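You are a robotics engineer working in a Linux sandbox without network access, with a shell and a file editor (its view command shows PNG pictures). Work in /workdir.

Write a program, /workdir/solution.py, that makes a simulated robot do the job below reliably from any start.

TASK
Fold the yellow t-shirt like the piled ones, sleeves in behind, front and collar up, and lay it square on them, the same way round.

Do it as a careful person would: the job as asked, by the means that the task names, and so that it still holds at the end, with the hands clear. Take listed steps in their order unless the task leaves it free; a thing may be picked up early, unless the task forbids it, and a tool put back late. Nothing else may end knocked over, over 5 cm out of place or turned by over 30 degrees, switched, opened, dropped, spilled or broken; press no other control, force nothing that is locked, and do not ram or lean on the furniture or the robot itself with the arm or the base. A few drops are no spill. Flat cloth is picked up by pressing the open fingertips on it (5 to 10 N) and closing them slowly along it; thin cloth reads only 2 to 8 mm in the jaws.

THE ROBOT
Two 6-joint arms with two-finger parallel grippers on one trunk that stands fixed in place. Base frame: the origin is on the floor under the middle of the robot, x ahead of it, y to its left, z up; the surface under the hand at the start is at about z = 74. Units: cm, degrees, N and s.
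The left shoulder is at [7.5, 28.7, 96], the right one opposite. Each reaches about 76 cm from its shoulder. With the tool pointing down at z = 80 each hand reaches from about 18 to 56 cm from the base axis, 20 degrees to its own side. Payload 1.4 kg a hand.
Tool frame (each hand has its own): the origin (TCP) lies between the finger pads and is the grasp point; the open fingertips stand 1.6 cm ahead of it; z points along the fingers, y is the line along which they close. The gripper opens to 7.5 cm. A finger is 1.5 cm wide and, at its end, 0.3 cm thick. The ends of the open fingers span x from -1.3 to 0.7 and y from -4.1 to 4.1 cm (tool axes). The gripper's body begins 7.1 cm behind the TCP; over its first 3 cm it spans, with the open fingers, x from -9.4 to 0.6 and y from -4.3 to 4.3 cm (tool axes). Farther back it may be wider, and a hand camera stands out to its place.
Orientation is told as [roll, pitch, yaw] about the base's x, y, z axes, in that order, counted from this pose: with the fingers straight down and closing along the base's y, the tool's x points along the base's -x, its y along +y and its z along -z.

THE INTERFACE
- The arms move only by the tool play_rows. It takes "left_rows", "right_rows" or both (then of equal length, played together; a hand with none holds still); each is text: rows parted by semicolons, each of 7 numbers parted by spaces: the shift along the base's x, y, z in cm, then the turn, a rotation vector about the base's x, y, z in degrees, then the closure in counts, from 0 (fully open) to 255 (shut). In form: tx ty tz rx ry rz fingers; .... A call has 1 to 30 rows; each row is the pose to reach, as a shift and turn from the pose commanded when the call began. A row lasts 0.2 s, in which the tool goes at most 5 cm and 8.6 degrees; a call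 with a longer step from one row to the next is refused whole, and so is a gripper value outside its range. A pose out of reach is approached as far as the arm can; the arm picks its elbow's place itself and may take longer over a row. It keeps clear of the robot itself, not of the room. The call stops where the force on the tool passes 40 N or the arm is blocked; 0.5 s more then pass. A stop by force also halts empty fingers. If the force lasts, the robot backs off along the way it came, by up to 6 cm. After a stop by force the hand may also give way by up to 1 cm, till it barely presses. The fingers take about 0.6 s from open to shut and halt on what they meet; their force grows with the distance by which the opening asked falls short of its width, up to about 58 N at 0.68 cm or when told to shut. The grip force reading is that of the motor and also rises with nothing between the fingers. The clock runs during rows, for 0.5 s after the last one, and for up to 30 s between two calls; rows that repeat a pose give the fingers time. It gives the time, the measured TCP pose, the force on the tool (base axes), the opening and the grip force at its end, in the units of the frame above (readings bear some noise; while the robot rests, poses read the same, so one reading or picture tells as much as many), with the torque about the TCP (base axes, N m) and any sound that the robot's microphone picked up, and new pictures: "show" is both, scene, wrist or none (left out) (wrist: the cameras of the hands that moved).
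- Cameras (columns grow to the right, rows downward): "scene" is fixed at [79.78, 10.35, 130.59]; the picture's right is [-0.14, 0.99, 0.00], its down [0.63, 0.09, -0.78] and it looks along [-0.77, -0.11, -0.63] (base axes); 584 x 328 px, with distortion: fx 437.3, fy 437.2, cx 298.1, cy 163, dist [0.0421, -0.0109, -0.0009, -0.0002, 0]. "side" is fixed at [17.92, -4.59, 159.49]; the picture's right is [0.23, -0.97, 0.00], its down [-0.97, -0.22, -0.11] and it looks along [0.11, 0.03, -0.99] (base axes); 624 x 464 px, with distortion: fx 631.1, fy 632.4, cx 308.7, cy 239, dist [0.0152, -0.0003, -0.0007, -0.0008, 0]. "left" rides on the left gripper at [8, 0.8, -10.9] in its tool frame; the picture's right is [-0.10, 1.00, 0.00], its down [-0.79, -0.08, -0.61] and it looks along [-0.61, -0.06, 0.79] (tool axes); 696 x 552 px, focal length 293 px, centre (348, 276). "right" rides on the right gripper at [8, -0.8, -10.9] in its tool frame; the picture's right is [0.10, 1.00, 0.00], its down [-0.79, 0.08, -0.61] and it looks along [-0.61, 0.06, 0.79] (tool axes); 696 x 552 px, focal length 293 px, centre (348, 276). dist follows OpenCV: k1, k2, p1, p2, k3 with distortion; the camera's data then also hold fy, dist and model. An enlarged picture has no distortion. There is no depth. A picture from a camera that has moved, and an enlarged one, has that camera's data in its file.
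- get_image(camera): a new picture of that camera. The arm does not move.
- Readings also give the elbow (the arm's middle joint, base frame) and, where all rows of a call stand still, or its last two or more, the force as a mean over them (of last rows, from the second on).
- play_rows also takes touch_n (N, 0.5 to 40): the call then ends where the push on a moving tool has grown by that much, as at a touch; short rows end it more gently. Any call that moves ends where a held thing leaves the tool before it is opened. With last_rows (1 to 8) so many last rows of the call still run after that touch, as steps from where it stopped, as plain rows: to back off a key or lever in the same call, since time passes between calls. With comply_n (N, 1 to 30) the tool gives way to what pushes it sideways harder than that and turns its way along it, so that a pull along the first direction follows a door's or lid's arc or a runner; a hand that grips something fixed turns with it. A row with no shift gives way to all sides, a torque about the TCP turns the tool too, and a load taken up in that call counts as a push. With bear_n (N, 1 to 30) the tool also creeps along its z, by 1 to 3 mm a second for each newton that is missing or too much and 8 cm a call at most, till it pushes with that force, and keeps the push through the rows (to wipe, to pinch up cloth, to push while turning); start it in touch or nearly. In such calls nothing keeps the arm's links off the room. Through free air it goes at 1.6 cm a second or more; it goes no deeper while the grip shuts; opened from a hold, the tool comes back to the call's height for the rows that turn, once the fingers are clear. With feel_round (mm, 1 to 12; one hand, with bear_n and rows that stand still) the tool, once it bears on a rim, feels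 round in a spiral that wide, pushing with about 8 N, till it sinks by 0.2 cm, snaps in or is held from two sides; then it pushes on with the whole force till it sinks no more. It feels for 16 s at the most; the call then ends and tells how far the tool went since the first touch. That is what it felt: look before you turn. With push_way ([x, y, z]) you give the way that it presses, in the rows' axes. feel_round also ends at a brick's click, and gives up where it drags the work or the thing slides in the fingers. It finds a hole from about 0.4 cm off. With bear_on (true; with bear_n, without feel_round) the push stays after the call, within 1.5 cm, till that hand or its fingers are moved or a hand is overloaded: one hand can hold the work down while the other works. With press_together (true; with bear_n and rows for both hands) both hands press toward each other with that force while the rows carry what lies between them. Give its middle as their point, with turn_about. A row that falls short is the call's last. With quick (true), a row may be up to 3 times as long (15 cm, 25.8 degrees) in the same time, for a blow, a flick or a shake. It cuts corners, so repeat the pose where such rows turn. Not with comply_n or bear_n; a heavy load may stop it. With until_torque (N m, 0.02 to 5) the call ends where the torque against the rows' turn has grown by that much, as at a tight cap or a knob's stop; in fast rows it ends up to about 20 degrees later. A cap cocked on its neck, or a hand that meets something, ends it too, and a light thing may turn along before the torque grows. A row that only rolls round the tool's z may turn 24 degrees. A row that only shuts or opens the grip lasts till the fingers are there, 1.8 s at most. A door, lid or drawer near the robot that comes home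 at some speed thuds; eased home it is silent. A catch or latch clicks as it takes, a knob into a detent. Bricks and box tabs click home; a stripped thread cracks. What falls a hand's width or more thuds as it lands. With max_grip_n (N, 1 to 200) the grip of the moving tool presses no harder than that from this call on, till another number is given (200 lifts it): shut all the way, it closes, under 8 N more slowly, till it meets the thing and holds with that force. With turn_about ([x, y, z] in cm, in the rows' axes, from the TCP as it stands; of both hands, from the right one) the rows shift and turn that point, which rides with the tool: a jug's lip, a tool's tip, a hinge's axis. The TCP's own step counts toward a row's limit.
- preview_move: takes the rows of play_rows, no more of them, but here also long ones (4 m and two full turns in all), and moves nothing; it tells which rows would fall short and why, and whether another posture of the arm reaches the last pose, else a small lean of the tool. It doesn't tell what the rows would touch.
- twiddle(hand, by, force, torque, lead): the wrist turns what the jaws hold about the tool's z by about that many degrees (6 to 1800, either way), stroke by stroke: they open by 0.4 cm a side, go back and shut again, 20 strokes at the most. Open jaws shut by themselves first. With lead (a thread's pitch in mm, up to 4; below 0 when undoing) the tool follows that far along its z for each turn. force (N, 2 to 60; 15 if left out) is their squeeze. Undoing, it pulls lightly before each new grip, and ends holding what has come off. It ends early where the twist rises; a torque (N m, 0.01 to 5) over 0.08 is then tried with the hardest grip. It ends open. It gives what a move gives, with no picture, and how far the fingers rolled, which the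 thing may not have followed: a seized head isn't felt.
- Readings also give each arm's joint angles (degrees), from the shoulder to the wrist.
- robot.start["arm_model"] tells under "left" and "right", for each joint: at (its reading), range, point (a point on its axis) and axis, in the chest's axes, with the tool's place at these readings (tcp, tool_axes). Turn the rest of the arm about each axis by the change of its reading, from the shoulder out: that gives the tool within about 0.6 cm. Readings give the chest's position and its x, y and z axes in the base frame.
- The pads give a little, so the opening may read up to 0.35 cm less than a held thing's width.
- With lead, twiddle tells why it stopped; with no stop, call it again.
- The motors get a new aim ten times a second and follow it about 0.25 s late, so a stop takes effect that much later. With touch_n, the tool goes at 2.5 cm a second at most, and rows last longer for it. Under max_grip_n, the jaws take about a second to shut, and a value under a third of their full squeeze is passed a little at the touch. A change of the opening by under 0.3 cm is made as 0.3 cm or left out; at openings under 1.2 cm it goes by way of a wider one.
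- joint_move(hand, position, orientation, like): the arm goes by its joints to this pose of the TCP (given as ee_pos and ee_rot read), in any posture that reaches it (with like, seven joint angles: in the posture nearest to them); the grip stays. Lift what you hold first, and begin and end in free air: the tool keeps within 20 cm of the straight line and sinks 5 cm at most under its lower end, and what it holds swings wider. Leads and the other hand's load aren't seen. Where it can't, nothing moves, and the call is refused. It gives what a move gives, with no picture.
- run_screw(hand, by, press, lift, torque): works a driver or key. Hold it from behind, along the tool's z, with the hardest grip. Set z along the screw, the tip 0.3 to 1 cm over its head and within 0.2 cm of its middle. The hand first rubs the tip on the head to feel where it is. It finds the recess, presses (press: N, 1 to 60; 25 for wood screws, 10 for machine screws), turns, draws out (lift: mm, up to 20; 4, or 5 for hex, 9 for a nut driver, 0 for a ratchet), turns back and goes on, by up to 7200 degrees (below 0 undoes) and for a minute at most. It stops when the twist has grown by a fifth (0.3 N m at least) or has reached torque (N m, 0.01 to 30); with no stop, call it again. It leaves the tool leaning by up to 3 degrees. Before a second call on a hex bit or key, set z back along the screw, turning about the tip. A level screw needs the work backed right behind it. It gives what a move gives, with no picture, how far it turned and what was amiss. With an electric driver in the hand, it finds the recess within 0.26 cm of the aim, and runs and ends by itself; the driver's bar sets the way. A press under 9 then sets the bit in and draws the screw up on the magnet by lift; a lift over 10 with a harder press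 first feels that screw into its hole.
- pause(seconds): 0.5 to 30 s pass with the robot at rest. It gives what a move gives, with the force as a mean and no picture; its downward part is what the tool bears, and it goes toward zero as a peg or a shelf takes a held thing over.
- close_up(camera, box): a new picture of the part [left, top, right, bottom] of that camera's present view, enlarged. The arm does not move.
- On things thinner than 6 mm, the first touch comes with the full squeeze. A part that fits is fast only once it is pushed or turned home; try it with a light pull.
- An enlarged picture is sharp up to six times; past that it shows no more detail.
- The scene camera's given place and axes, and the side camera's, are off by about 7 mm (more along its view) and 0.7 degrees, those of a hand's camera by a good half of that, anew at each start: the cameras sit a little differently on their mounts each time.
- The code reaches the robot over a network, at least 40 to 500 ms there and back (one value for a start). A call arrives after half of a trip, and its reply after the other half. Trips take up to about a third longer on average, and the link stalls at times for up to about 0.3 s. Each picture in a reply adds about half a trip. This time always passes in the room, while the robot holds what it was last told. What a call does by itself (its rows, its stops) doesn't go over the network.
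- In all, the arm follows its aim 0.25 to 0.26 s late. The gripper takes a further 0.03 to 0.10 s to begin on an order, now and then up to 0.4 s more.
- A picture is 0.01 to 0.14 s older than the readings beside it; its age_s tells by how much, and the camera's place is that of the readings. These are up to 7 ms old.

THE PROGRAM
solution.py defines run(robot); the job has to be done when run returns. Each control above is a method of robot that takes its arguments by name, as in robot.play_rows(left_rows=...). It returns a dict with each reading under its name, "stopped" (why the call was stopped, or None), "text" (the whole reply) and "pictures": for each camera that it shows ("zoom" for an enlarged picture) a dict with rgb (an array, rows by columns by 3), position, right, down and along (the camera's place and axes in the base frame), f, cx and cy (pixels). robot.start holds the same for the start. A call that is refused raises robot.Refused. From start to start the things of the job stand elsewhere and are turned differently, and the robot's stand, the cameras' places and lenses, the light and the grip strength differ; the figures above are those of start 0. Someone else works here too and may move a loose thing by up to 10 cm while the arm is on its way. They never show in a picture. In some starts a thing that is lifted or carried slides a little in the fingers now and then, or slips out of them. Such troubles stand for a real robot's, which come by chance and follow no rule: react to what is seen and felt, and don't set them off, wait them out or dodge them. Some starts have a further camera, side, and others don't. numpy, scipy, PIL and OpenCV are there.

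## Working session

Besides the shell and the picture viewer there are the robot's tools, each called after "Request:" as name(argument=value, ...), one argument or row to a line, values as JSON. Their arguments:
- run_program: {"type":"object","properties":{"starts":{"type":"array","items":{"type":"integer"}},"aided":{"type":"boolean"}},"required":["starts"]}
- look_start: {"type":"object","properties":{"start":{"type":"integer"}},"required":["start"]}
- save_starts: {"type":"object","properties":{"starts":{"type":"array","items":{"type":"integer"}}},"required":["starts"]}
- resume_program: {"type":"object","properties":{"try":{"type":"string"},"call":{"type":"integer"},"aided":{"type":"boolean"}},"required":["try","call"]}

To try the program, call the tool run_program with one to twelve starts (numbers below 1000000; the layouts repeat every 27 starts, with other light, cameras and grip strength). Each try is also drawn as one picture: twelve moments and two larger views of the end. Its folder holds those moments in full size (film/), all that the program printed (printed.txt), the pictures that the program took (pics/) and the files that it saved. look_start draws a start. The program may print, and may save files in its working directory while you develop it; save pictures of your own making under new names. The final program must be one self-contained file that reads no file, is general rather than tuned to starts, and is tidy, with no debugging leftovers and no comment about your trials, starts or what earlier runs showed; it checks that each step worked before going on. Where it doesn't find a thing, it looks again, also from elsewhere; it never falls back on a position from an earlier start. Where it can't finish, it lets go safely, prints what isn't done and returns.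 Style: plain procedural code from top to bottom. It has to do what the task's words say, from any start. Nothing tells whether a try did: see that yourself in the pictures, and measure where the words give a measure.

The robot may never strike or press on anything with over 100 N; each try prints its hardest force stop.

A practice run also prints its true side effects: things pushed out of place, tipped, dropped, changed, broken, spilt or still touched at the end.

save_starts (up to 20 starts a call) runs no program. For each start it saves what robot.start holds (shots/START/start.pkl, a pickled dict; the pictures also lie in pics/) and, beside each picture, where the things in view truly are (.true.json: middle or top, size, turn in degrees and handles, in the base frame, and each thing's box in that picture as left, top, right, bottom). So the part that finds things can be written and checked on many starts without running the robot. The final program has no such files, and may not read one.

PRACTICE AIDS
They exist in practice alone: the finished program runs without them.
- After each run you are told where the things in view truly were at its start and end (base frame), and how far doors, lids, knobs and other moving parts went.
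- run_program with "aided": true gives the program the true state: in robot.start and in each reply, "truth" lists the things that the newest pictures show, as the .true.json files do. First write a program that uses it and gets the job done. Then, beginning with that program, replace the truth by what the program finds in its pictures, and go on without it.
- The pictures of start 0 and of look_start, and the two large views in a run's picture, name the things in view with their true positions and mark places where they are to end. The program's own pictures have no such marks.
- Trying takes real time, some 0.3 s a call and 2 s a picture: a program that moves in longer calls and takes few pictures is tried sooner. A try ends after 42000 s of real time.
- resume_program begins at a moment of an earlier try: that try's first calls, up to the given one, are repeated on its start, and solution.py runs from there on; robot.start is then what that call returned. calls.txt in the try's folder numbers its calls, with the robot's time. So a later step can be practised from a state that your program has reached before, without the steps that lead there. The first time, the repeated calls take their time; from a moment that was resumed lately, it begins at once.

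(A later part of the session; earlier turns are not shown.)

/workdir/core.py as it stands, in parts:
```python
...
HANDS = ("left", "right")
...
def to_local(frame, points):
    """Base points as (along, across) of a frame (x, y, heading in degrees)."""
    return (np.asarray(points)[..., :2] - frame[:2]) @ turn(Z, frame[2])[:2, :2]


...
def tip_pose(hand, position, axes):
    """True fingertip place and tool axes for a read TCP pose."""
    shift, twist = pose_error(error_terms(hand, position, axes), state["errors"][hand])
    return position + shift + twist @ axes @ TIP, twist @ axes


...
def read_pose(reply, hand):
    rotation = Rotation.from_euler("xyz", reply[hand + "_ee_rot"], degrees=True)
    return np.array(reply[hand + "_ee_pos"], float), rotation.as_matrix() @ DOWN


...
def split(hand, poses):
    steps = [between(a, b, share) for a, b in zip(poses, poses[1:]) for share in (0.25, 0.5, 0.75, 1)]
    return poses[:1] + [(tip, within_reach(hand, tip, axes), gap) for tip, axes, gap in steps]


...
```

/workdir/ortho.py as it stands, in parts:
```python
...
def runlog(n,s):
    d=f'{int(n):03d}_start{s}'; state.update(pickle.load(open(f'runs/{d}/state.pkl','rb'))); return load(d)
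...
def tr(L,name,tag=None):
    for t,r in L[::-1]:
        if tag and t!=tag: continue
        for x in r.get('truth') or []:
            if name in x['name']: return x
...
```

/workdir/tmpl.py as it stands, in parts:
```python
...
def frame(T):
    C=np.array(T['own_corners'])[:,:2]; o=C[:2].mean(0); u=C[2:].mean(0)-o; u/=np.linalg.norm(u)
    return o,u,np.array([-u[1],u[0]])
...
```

View /workdir/v2.png

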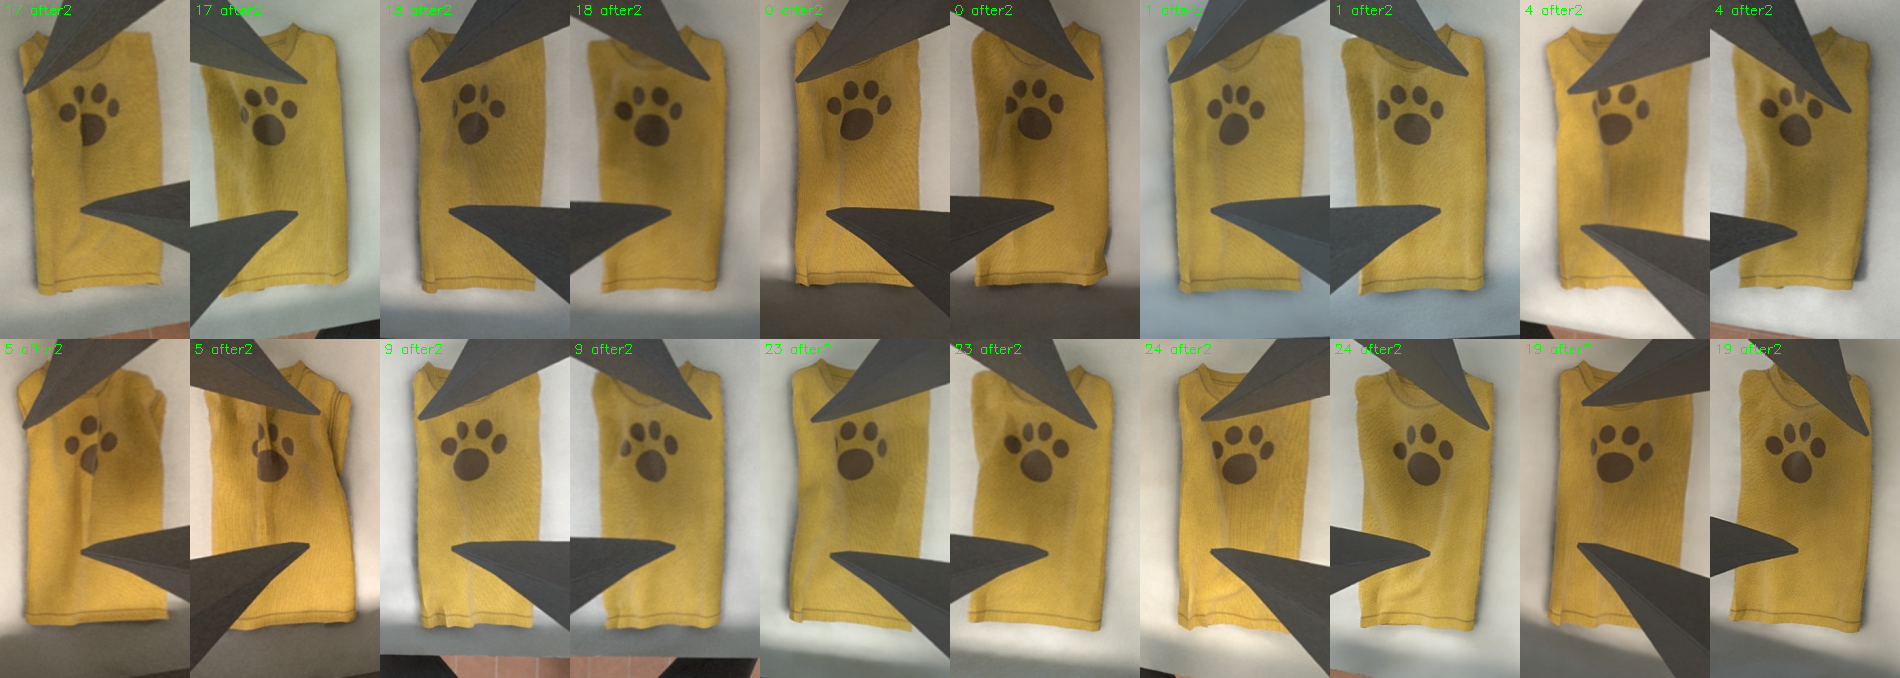

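View /workdir/v.png

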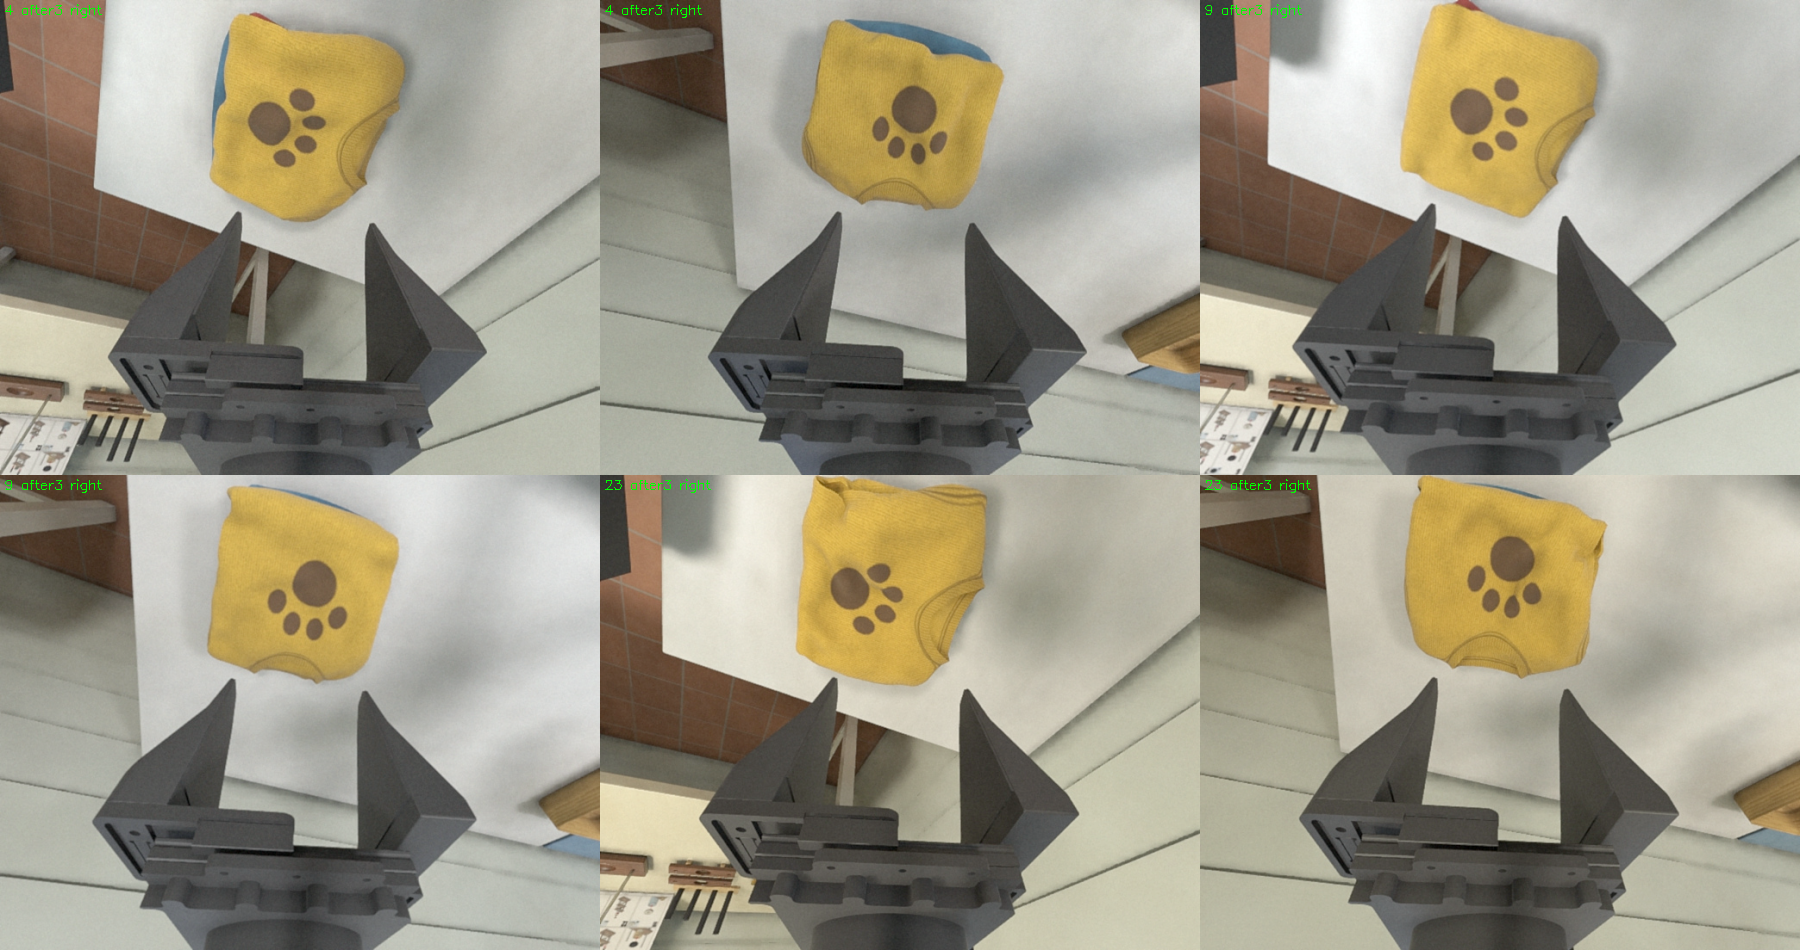

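```bash
cd /workdir; cat > flaps.py <<'E'
import sys,re
from ortho import *
np.set_printoptions(precision=1,suppress=True,linewidth=200)
n,runs=sys.argv[1].split(':')
for s in runs.split(','):
    L=runlog(n,s); T=open(f'runs/{int(n):03d}_start{s}/trace.txt').read(); print(s,re.findall(r'variant (.*)',T)[0],'worst',re.findall(r'worst (....)',T)[0])
    loc=re.findall(r'located \[(.*?)\] \[(.*?)\] (\S+)',T)
    for tag,l in zip(('after1','after2'),loc):
        t=tr(L,'yellow',tag); f=np.array(l[0].split(),float); e=np.array([float(x) for x in re.findall(r'-?\d+\.?\d*',l[1].replace('float64',''))])
        c=to_local(f,np.array(t['own_corners']+[t['neck']]))
        print('  ',tag,'edges',e,'hem',c[0],c[1],'slv',c[2],c[3],'neck',c[4],'top',t['top_z'])
    t=tr(L,'yellow','after3')
    if t:
        B=tr(L,'blue'); f=np.r_[B['centre'][:2],B['yaw']+90]; c=to_local(f,np.array(t['own_corners']+[t['neck']]))
        print('   end hem',c[0],c[1],'slv',c[2],c[3],'neck',c[4],'top',t['top_z'],'box',to_local(f,np.array(t['corners'])).ravel())
E
python3 flaps.py 9:17,18,0,1,4,5,9,23,24,19; python3 sheet.py 6 320 9:17,4,23,24 apex3,over3 left,right,scene
```

```text
17 5 (15, 3, 5.5, 7, 4, 0) worst 0.09
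   after1 edges [-9. 30.] hem [-0.2 14.5] [ 1.2 -3.2] slv [31.2  2. ] [30.5 23.5] neck [37.9  0.7] top 76.3
   after2 edges [-8.2 10.8] hem [-0.1  6.4] [ 1.1 -2.9] slv [30.5  3. ] [29.8  0.4] neck [37.6  3.3] top 76.3
18 1 (30, 3, 5.5, 7, 2, 25) worst 0.09
   after1 edges [-9.2 30. ] hem [-0.5 14.2] [ 1.4 -1.8] slv [30.8  1.7] [30.2 22.9] neck [38.  -0.1] top 76.2
   after2 edges [-8.5  9.8] hem [0.1 2.8] [ 1.  -2.8] slv [30.2  2. ] [32.7  2.6] neck [37.6  1.9] top 76.9
0 2 (15, 3, 4, 6, 2, 25) worst 0.08
   after1 edges [-8.5 30. ] hem [ 0.2 14.9] [ 1.6 -4.1] slv [28.  -0.9] [30.8 23.5] neck [38.4  0.4] top 76.7
   after2 edges [-8.3  9.9] hem [1.5 6.4] [ 2.  -4.4] slv [28.4 -1.1] [32.4 -1.7] neck [38.9  1.6] top 76.8
1 3 (30, 2, 5.5, 6, 0, 0) worst 0.09
   after1 edges [-9.1 30. ] hem [-0.1 15. ] [ 1.2 -3.2] slv [31.3  2.4] [30.6 23.3] neck [38.2  0.4] top 76.6
   after2 edges [-9.2 10. ] hem [0.5 4. ] [ 1.5 -4.1] slv [30.5  2.4] [31.3 -1. ] neck [38.1  1.8] top 76.4
4 8 (40, 3, 4, 6, 2, 0) worst 0.11
   after1 edges [-9.1 30. ] hem [ 0.1 15.6] [ 2.2 -7. ] slv [30.7  1.4] [30.7 23.5] neck [38.1  0.6] top 76.5
   after2 edges [-9.4  8.3] hem [0.2 2.9] [ 2.2 -6.9] slv [30.8  0.8] [31.2 -1.8] neck [37.6  1.8] top 76.5
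   end hem [8.  3.8] [ 5.6 -8.9] slv [ 6.4 -5.4] [6.3 0.2] neck [10.5  0.8] top 81.4 box [ -7.8   8.4  -8.6  -8.3   6.7 -12.    8.9  10.1]
5 7 (30, 2, 5.5, 7.8, 2, 0) worst 0.09
   after1 edges [-10.2  30. ] hem [-0.1 15.2] [ 0.6 -5.5] slv [29.6 -0.4] [30.7 23.1] neck [38.   0.2] top 77.1
   after2 edges [-10.1   9.9] hem [2.2 6.5] [ 2.2 -6.3] slv [30.9 -2.2] [31.2  0.8] neck [39.6  1.4] top 76.7
9 11 (30, 3, 6.5, 7, 2, 25) worst 0.10
   after1 edges [-8.2 30. ] hem [ 0.  15.2] [ 1.2 -2.3] slv [30.2  0.8] [30.6 23.8] neck [38.3  0.8] top 76.1
   after2 edges [-8.   9.4] hem [0.9 3.7] [ 1.7 -2.5] slv [29.9  0.5] [31.5 -1.1] neck [38.7  2.4] top 76.5
   end hem [6.  4.1] [ 3.  -7.6] slv [ 5.4 -3.4] [ 7.3 -0.7] neck [10.8  0.8] top 81.7 box [ -8.9   7.2  -7.8  -9.2   9.6 -10.6   8.2  10.5]
23 4 (30, 4, 4, 7, 4, 25) worst 0.11
   after1 edges [-9.3 30. ] hem [-0.2 15.7] [-0.3 -4.7] slv [28.2  2.5] [30.6 23. ] neck [37.3  0.3] top 76.1
   after2 edges [-9.2  9.2] hem [0.3 4. ] [-0.3 -5.1] slv [28.5  1.1] [31.3 -0.7] neck [37.2  1.2] top 77.3
   end hem [7.4 6.4] [ 7.9 -9.6] slv [ 5.1 -4.1] [6.3 3.1] neck [9.7 0. ] top 81.9 box [ -9.    8.4  -9.1  -8.6   7.8 -10.3   6.5  12.4]
24 9 (40, 3, 5.5, 7, 2, 35) worst 0.07
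   after1 edges [-8.6 30. ] hem [-0.  14.3] [ 1.8 -1.8] slv [30.7 -0.1] [30.6 23. ] neck [38.3  0.1] top 76.1
   after2 edges [-8.4  9.3] hem [0.7 3.7] [ 1.4 -2.5] slv [30.2 -0.4] [31.5 -1.8] neck [37.9  1.7] top 76.7
19 10 (15, 4, 4, 7, 0, 0) worst 0.08
   after1 edges [-9.3 30. ] hem [ 0.4 15.8] [ 0.2 -5.2] slv [29.   2.5] [31.3 23.2] neck [38.   0.6] top 76.7
   after2 edges [-10.    8.4] hem [0.5 3.5] [ 0.  -6.7] slv [28.7  0.4] [31.6 -3.2] neck [37.6  0.9] top 76.6
```

View /workdir/v.png

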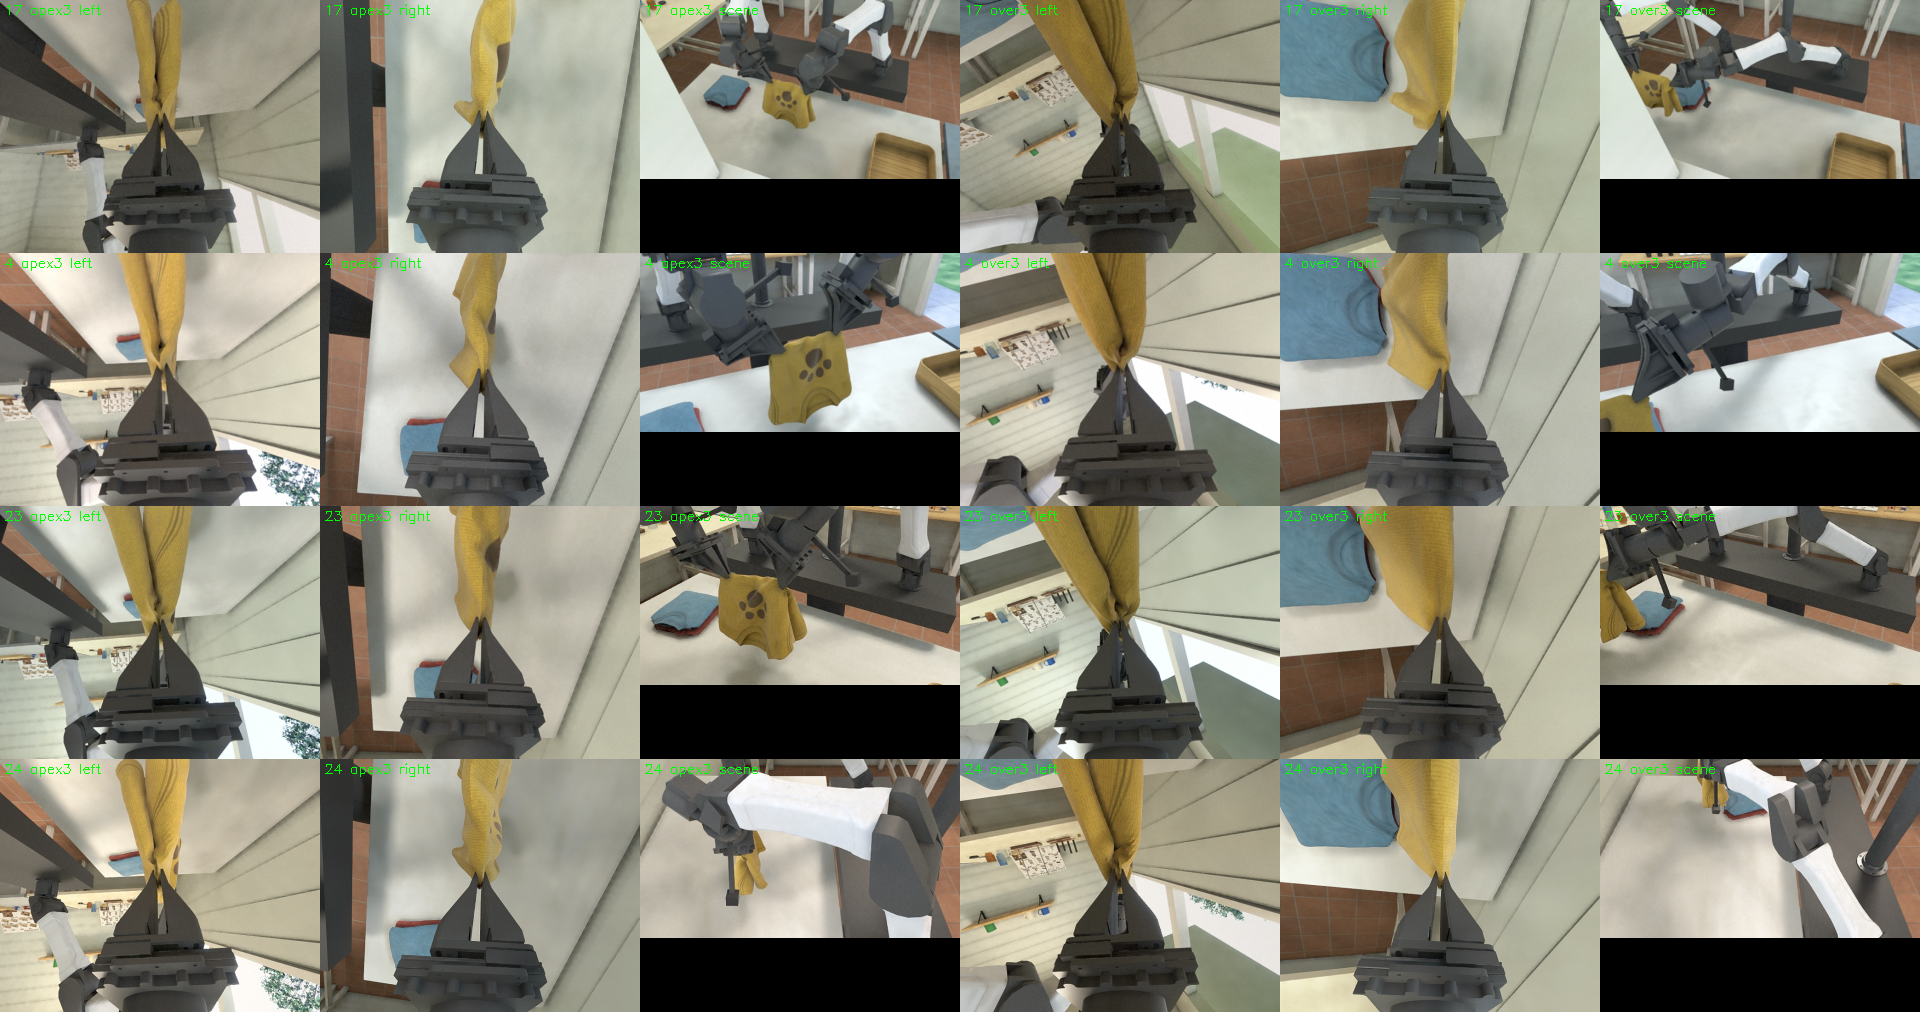

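```bash
cd /workdir; python3 -c "
import cv2
im=cv2.imread('runs/009_start9/film.png'); print(im.shape)
for f in ('10','11'):
    import glob; print(glob.glob('runs/009_start9/film/'+f+'*'), cv2.imread(glob.glob('runs/009_start9/film/'+f+'*')[0]).shape)
"; python3 ortho.py 9:4,9,23 after3 6
```

```text
(1000, 1280, 3)
['runs/009_start9/film/10_130s.png'] (400, 640, 3)
['runs/009_start9/film/11_142s.png'] (400, 640, 3)
```

View /workdir/runs/009_start9/film.png

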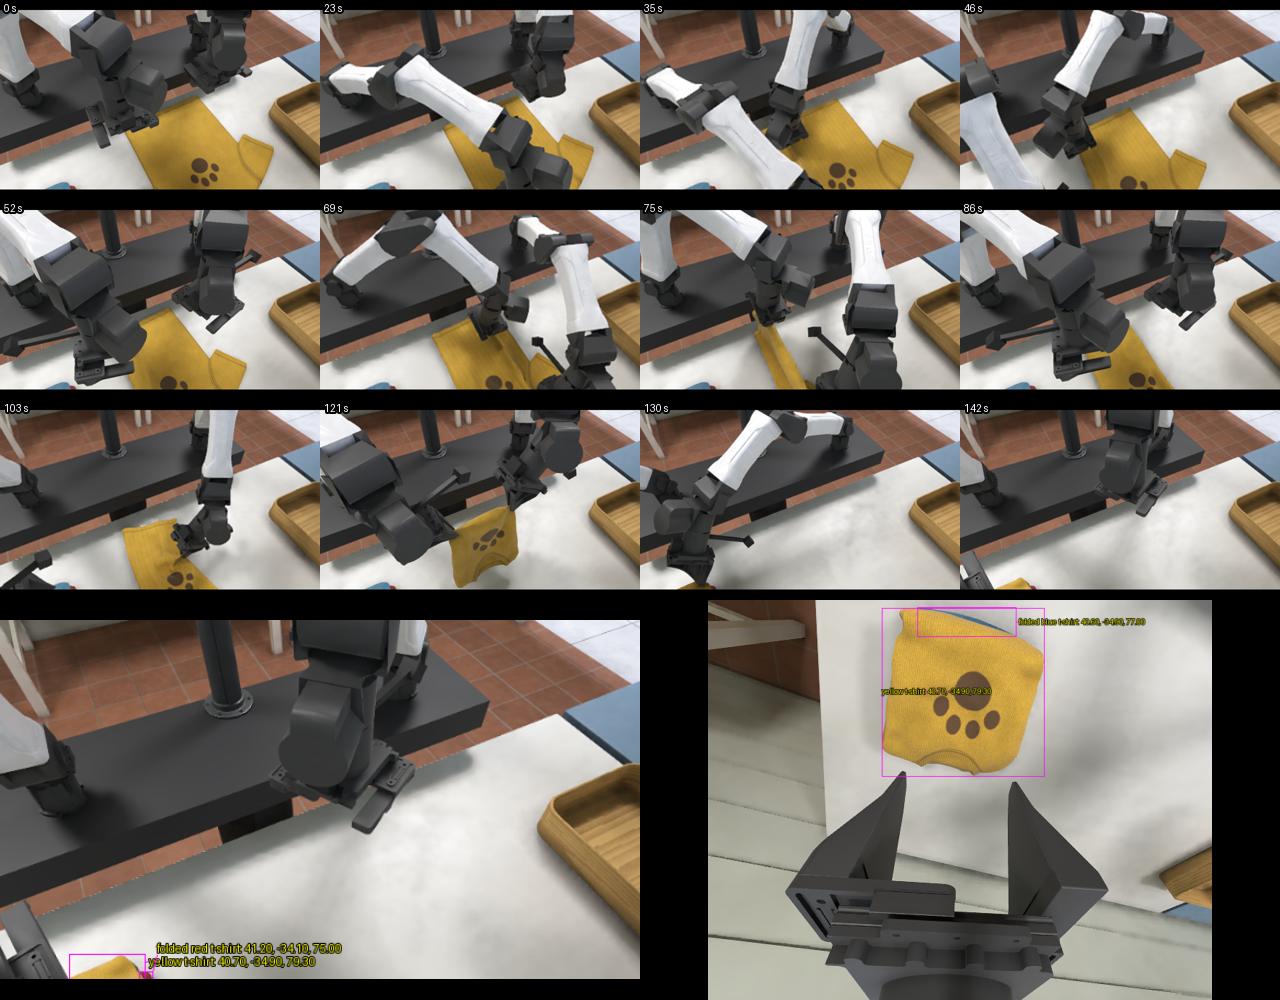

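View /workdir/v.png

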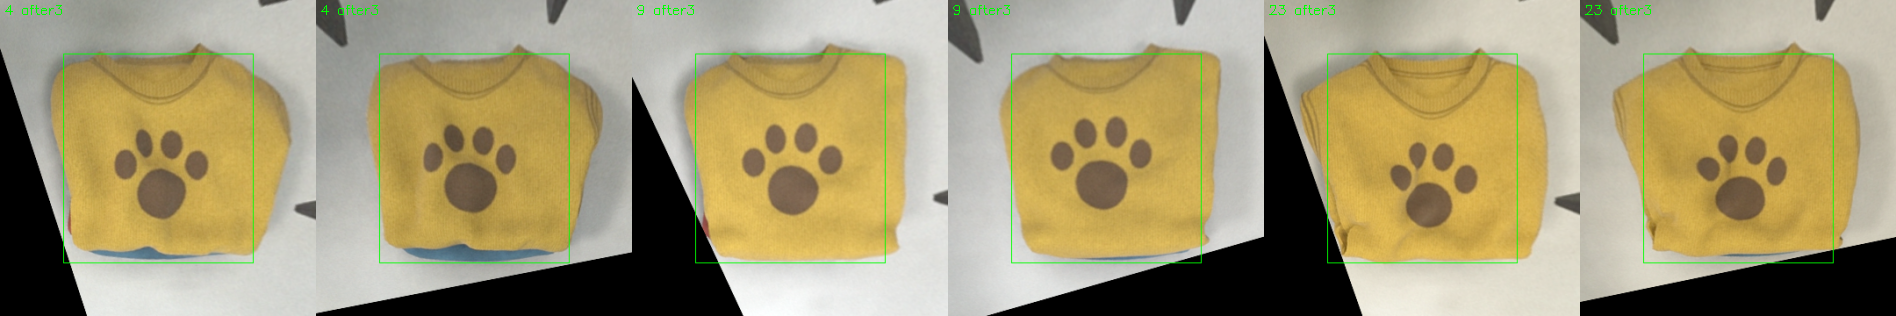

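```bash
cd /workdir; python3 - <<'E'
from ortho import *
import re
np.set_printoptions(precision=1,suppress=True,linewidth=200)
for s in (17,18,22,0,1,4,5,9,23,24,19,20):
    L=runlog(9,s); out=[]
    prev={h:1 for h in HANDS}
    for t,r in L:
        if t.startswith('pinch') and 'left_finger_gap' in r:
            for h in HANDS:
                if r[h+'_finger_gap']<1 and prev[h]>=1: out.append('%s%.1f'%(h[0],tip_pose(h,*read_pose(r,h))[0][2]))
        if 'left_finger_gap' in r: prev={h:r[h+'_finger_gap'] for h in HANDS}
    T=open(f'runs/009_start{s}/trace.txt').read()
    print(s,re.findall(r'worst (....)',T)[0],out,re.findall(r'\npile (.*)',T))
L=runlog(9,18); print([r['text'] for t,r in L if t=='over3'][0][:900]); print([k for k in L[-1][1]])
L=runlog(9,9); print([r['text'] for t,r in L if t=='pinch3'][2][:600])
E
```

```text
17 0.09 ['r74.4', 'l74.7', 'l74.7', 'r74.2', 'l75.0', 'r74.5'] ['[ 34.07 -38.74  -1.46] [0.32 0.55] [34.4, -38.4, 77.0] -2.0']
18 0.09 ['r74.5', 'l74.7', 'l74.6', 'r74.5', 'l74.7', 'r74.2'] ['[ 32.23 -37.86  18.39] [0.31 0.51] [32.9, -37.8, 77.0] 18.0']
22 0.12 ['r74.2', 'l74.1'] ['[ 35.94 -35.93  15.06] [0.31 0.59] [36.9, -35.7, 77.0] 15.0']
0 0.08 ['r74.4', 'l74.5', 'l74.4', 'r74.6', 'l74.9', 'r74.4'] ['[ 36.87 -39.6   24.7 ] [0.28 0.55] [37.0, -39.2, 77.0] 24.0']
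1 0.09 ['r74.1', 'l74.7', 'l74.5', 'r74.4', 'l75.0', 'r74.4'] ['[ 33.24 -41.7   25.26] [0.26 0.49] [33.4, -41.2, 77.0] 25.0']
4 0.11 ['r74.3', 'l74.5', 'l74.4', 'r74.3', 'l74.7', 'r74.4'] ['[ 42.59 -34.57  11.83] [0.27 0.51] [42.8, -34.1, 77.0] 11.0']
5 0.09 ['r74.4', 'l74.8', 'l74.7', 'r74.8', 'l75.0', 'r74.2'] ['[ 38.24 -32.55   4.9 ] [0.31 0.57] [38.4, -31.8, 77.0] 4.0']
9 0.10 ['r74.6', 'l74.6', 'l74.5', 'r74.6', 'l75.0', 'r74.4'] ['[ 40.4  -35.45   6.02] [0.3  0.53] [40.6, -34.9, 77.0] 5.0']
23 0.11 ['r74.3', 'l74.7', 'l74.6', 'r74.4', 'l74.7', 'r74.4'] ['[ 40.46 -34.86  10.73] [0.29 0.49] [40.2, -34.3, 77.0] 10.0']
24 0.07 ['r74.5', 'l74.7', 'l74.5', 'r74.4', 'l74.6', 'r74.1'] ['[ 34.1  -40.54  14.53] [0.28 0.54] [35.1, -40.5, 77.0] 15.0']
19 0.08 ['r74.3', 'l74.5', 'l74.3', 'r74.5', 'l74.9', 'r74.1'] ['[ 32.71 -34.    39.54] [0.29 0.52] [32.9, -33.1, 77.0] 38.0']
20 0.22 ['r74.3'] ['[ 32.97 -26.62 -31.13] [0.26 0.62] [33.5, -26.7, 77.0] -31.0']
time: 119.9
left_ee_pos: [42.46, 2.65, 97.99]
left_ee_rot: [-11.5, -43.6, -64.1]
left_force: [5.0, -2.2, 0.3]
left_moment: [0.03, 0.01, -0.03]
left_finger_gap: 0.46
left_grasp_force: 17.1
left_joint angles: [27.5, 21.1, 0.0, 85.9, 42.1, 55.7, -31.5]
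left_elbow: [16.2, 24.69, 120.58]
right_ee_pos: [42.87, -9.43, 100.12]
right_ee_rot: [3.8, 24.3, -97.0]
right_force: [4.5, 0.0, 0.4]
right_moment: [0.0, -0.02, 0.1]
right_finger_gap: 0.4
right_grasp_force: 43.0
right_joint angles: [16.1, 15.1, 0.0, 90.7, 60.5, 69.4, 116.5]
right_elbow: [14.49, -27.51, 121.52]
right hand out of reach, approached as far as the arm can: row 4 (row 4: joint 6 at its end (1 is at the shoulder); short by 0.2 cm and 6.0 degrees)
left joints allow a turn about the tool's z of: [90.0, -150.0]
right joints allow a turn about the tool's z of: [0.0, -240.0]
chest position: [0.01, -0.0, 96.02]
chest axes: [[1.0, 0.0, 0.0]
['stopped', 'text', 'time', 'left_ee_pos', 'left_ee_rot', 'left_force', 'left_mean force', 'left_moment', 'left_finger_gap', 'left_grasp_force', 'left_joint angles', 'left_elbow', 'right_ee_pos', 'right_ee_rot', 'right_force', 'right_mean force', 'right_moment', 'right_finger_gap', 'right_grasp_force', 'right_joint angles', 'right_elbow', 'chest position', 'chest axes', 'truth', 'pictures']
time: 103.3
left_ee_pos: [38.6, 5.49, 76.12]
left_ee_rot: [0.0, -39.7, -90.5]
left_force: [-2.4, 1.8, 9.0]
left_moment: [0.03, -0.01, 0.05]
left_finger_gap: 0.62
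left_grasp_force: 20.2
left_joint angles: [27.9, 35.8, 0.0, 116.1, 7.2, 55.4, -56.1]
left_elbow: [21.41, 21.79, 117.4]
right_ee_pos: [40.81, -29.17, 89.09]
right_ee_rot: [-1.1, 22.4, -88.3]
right_force: [3.0, -0.3, 0.0]
right_moment: [-0.03, 0.06, 0.03]
right_finger_gap: 6.47
right_grasp_force: 0.1
right_joint angles: [-15.1, 27.7, 0.0, 97.7, 62.6, 68.9, 71.5]
right_elbow: [19.78, -33.7, 119.42]
left joints allow a turn about the tool
```

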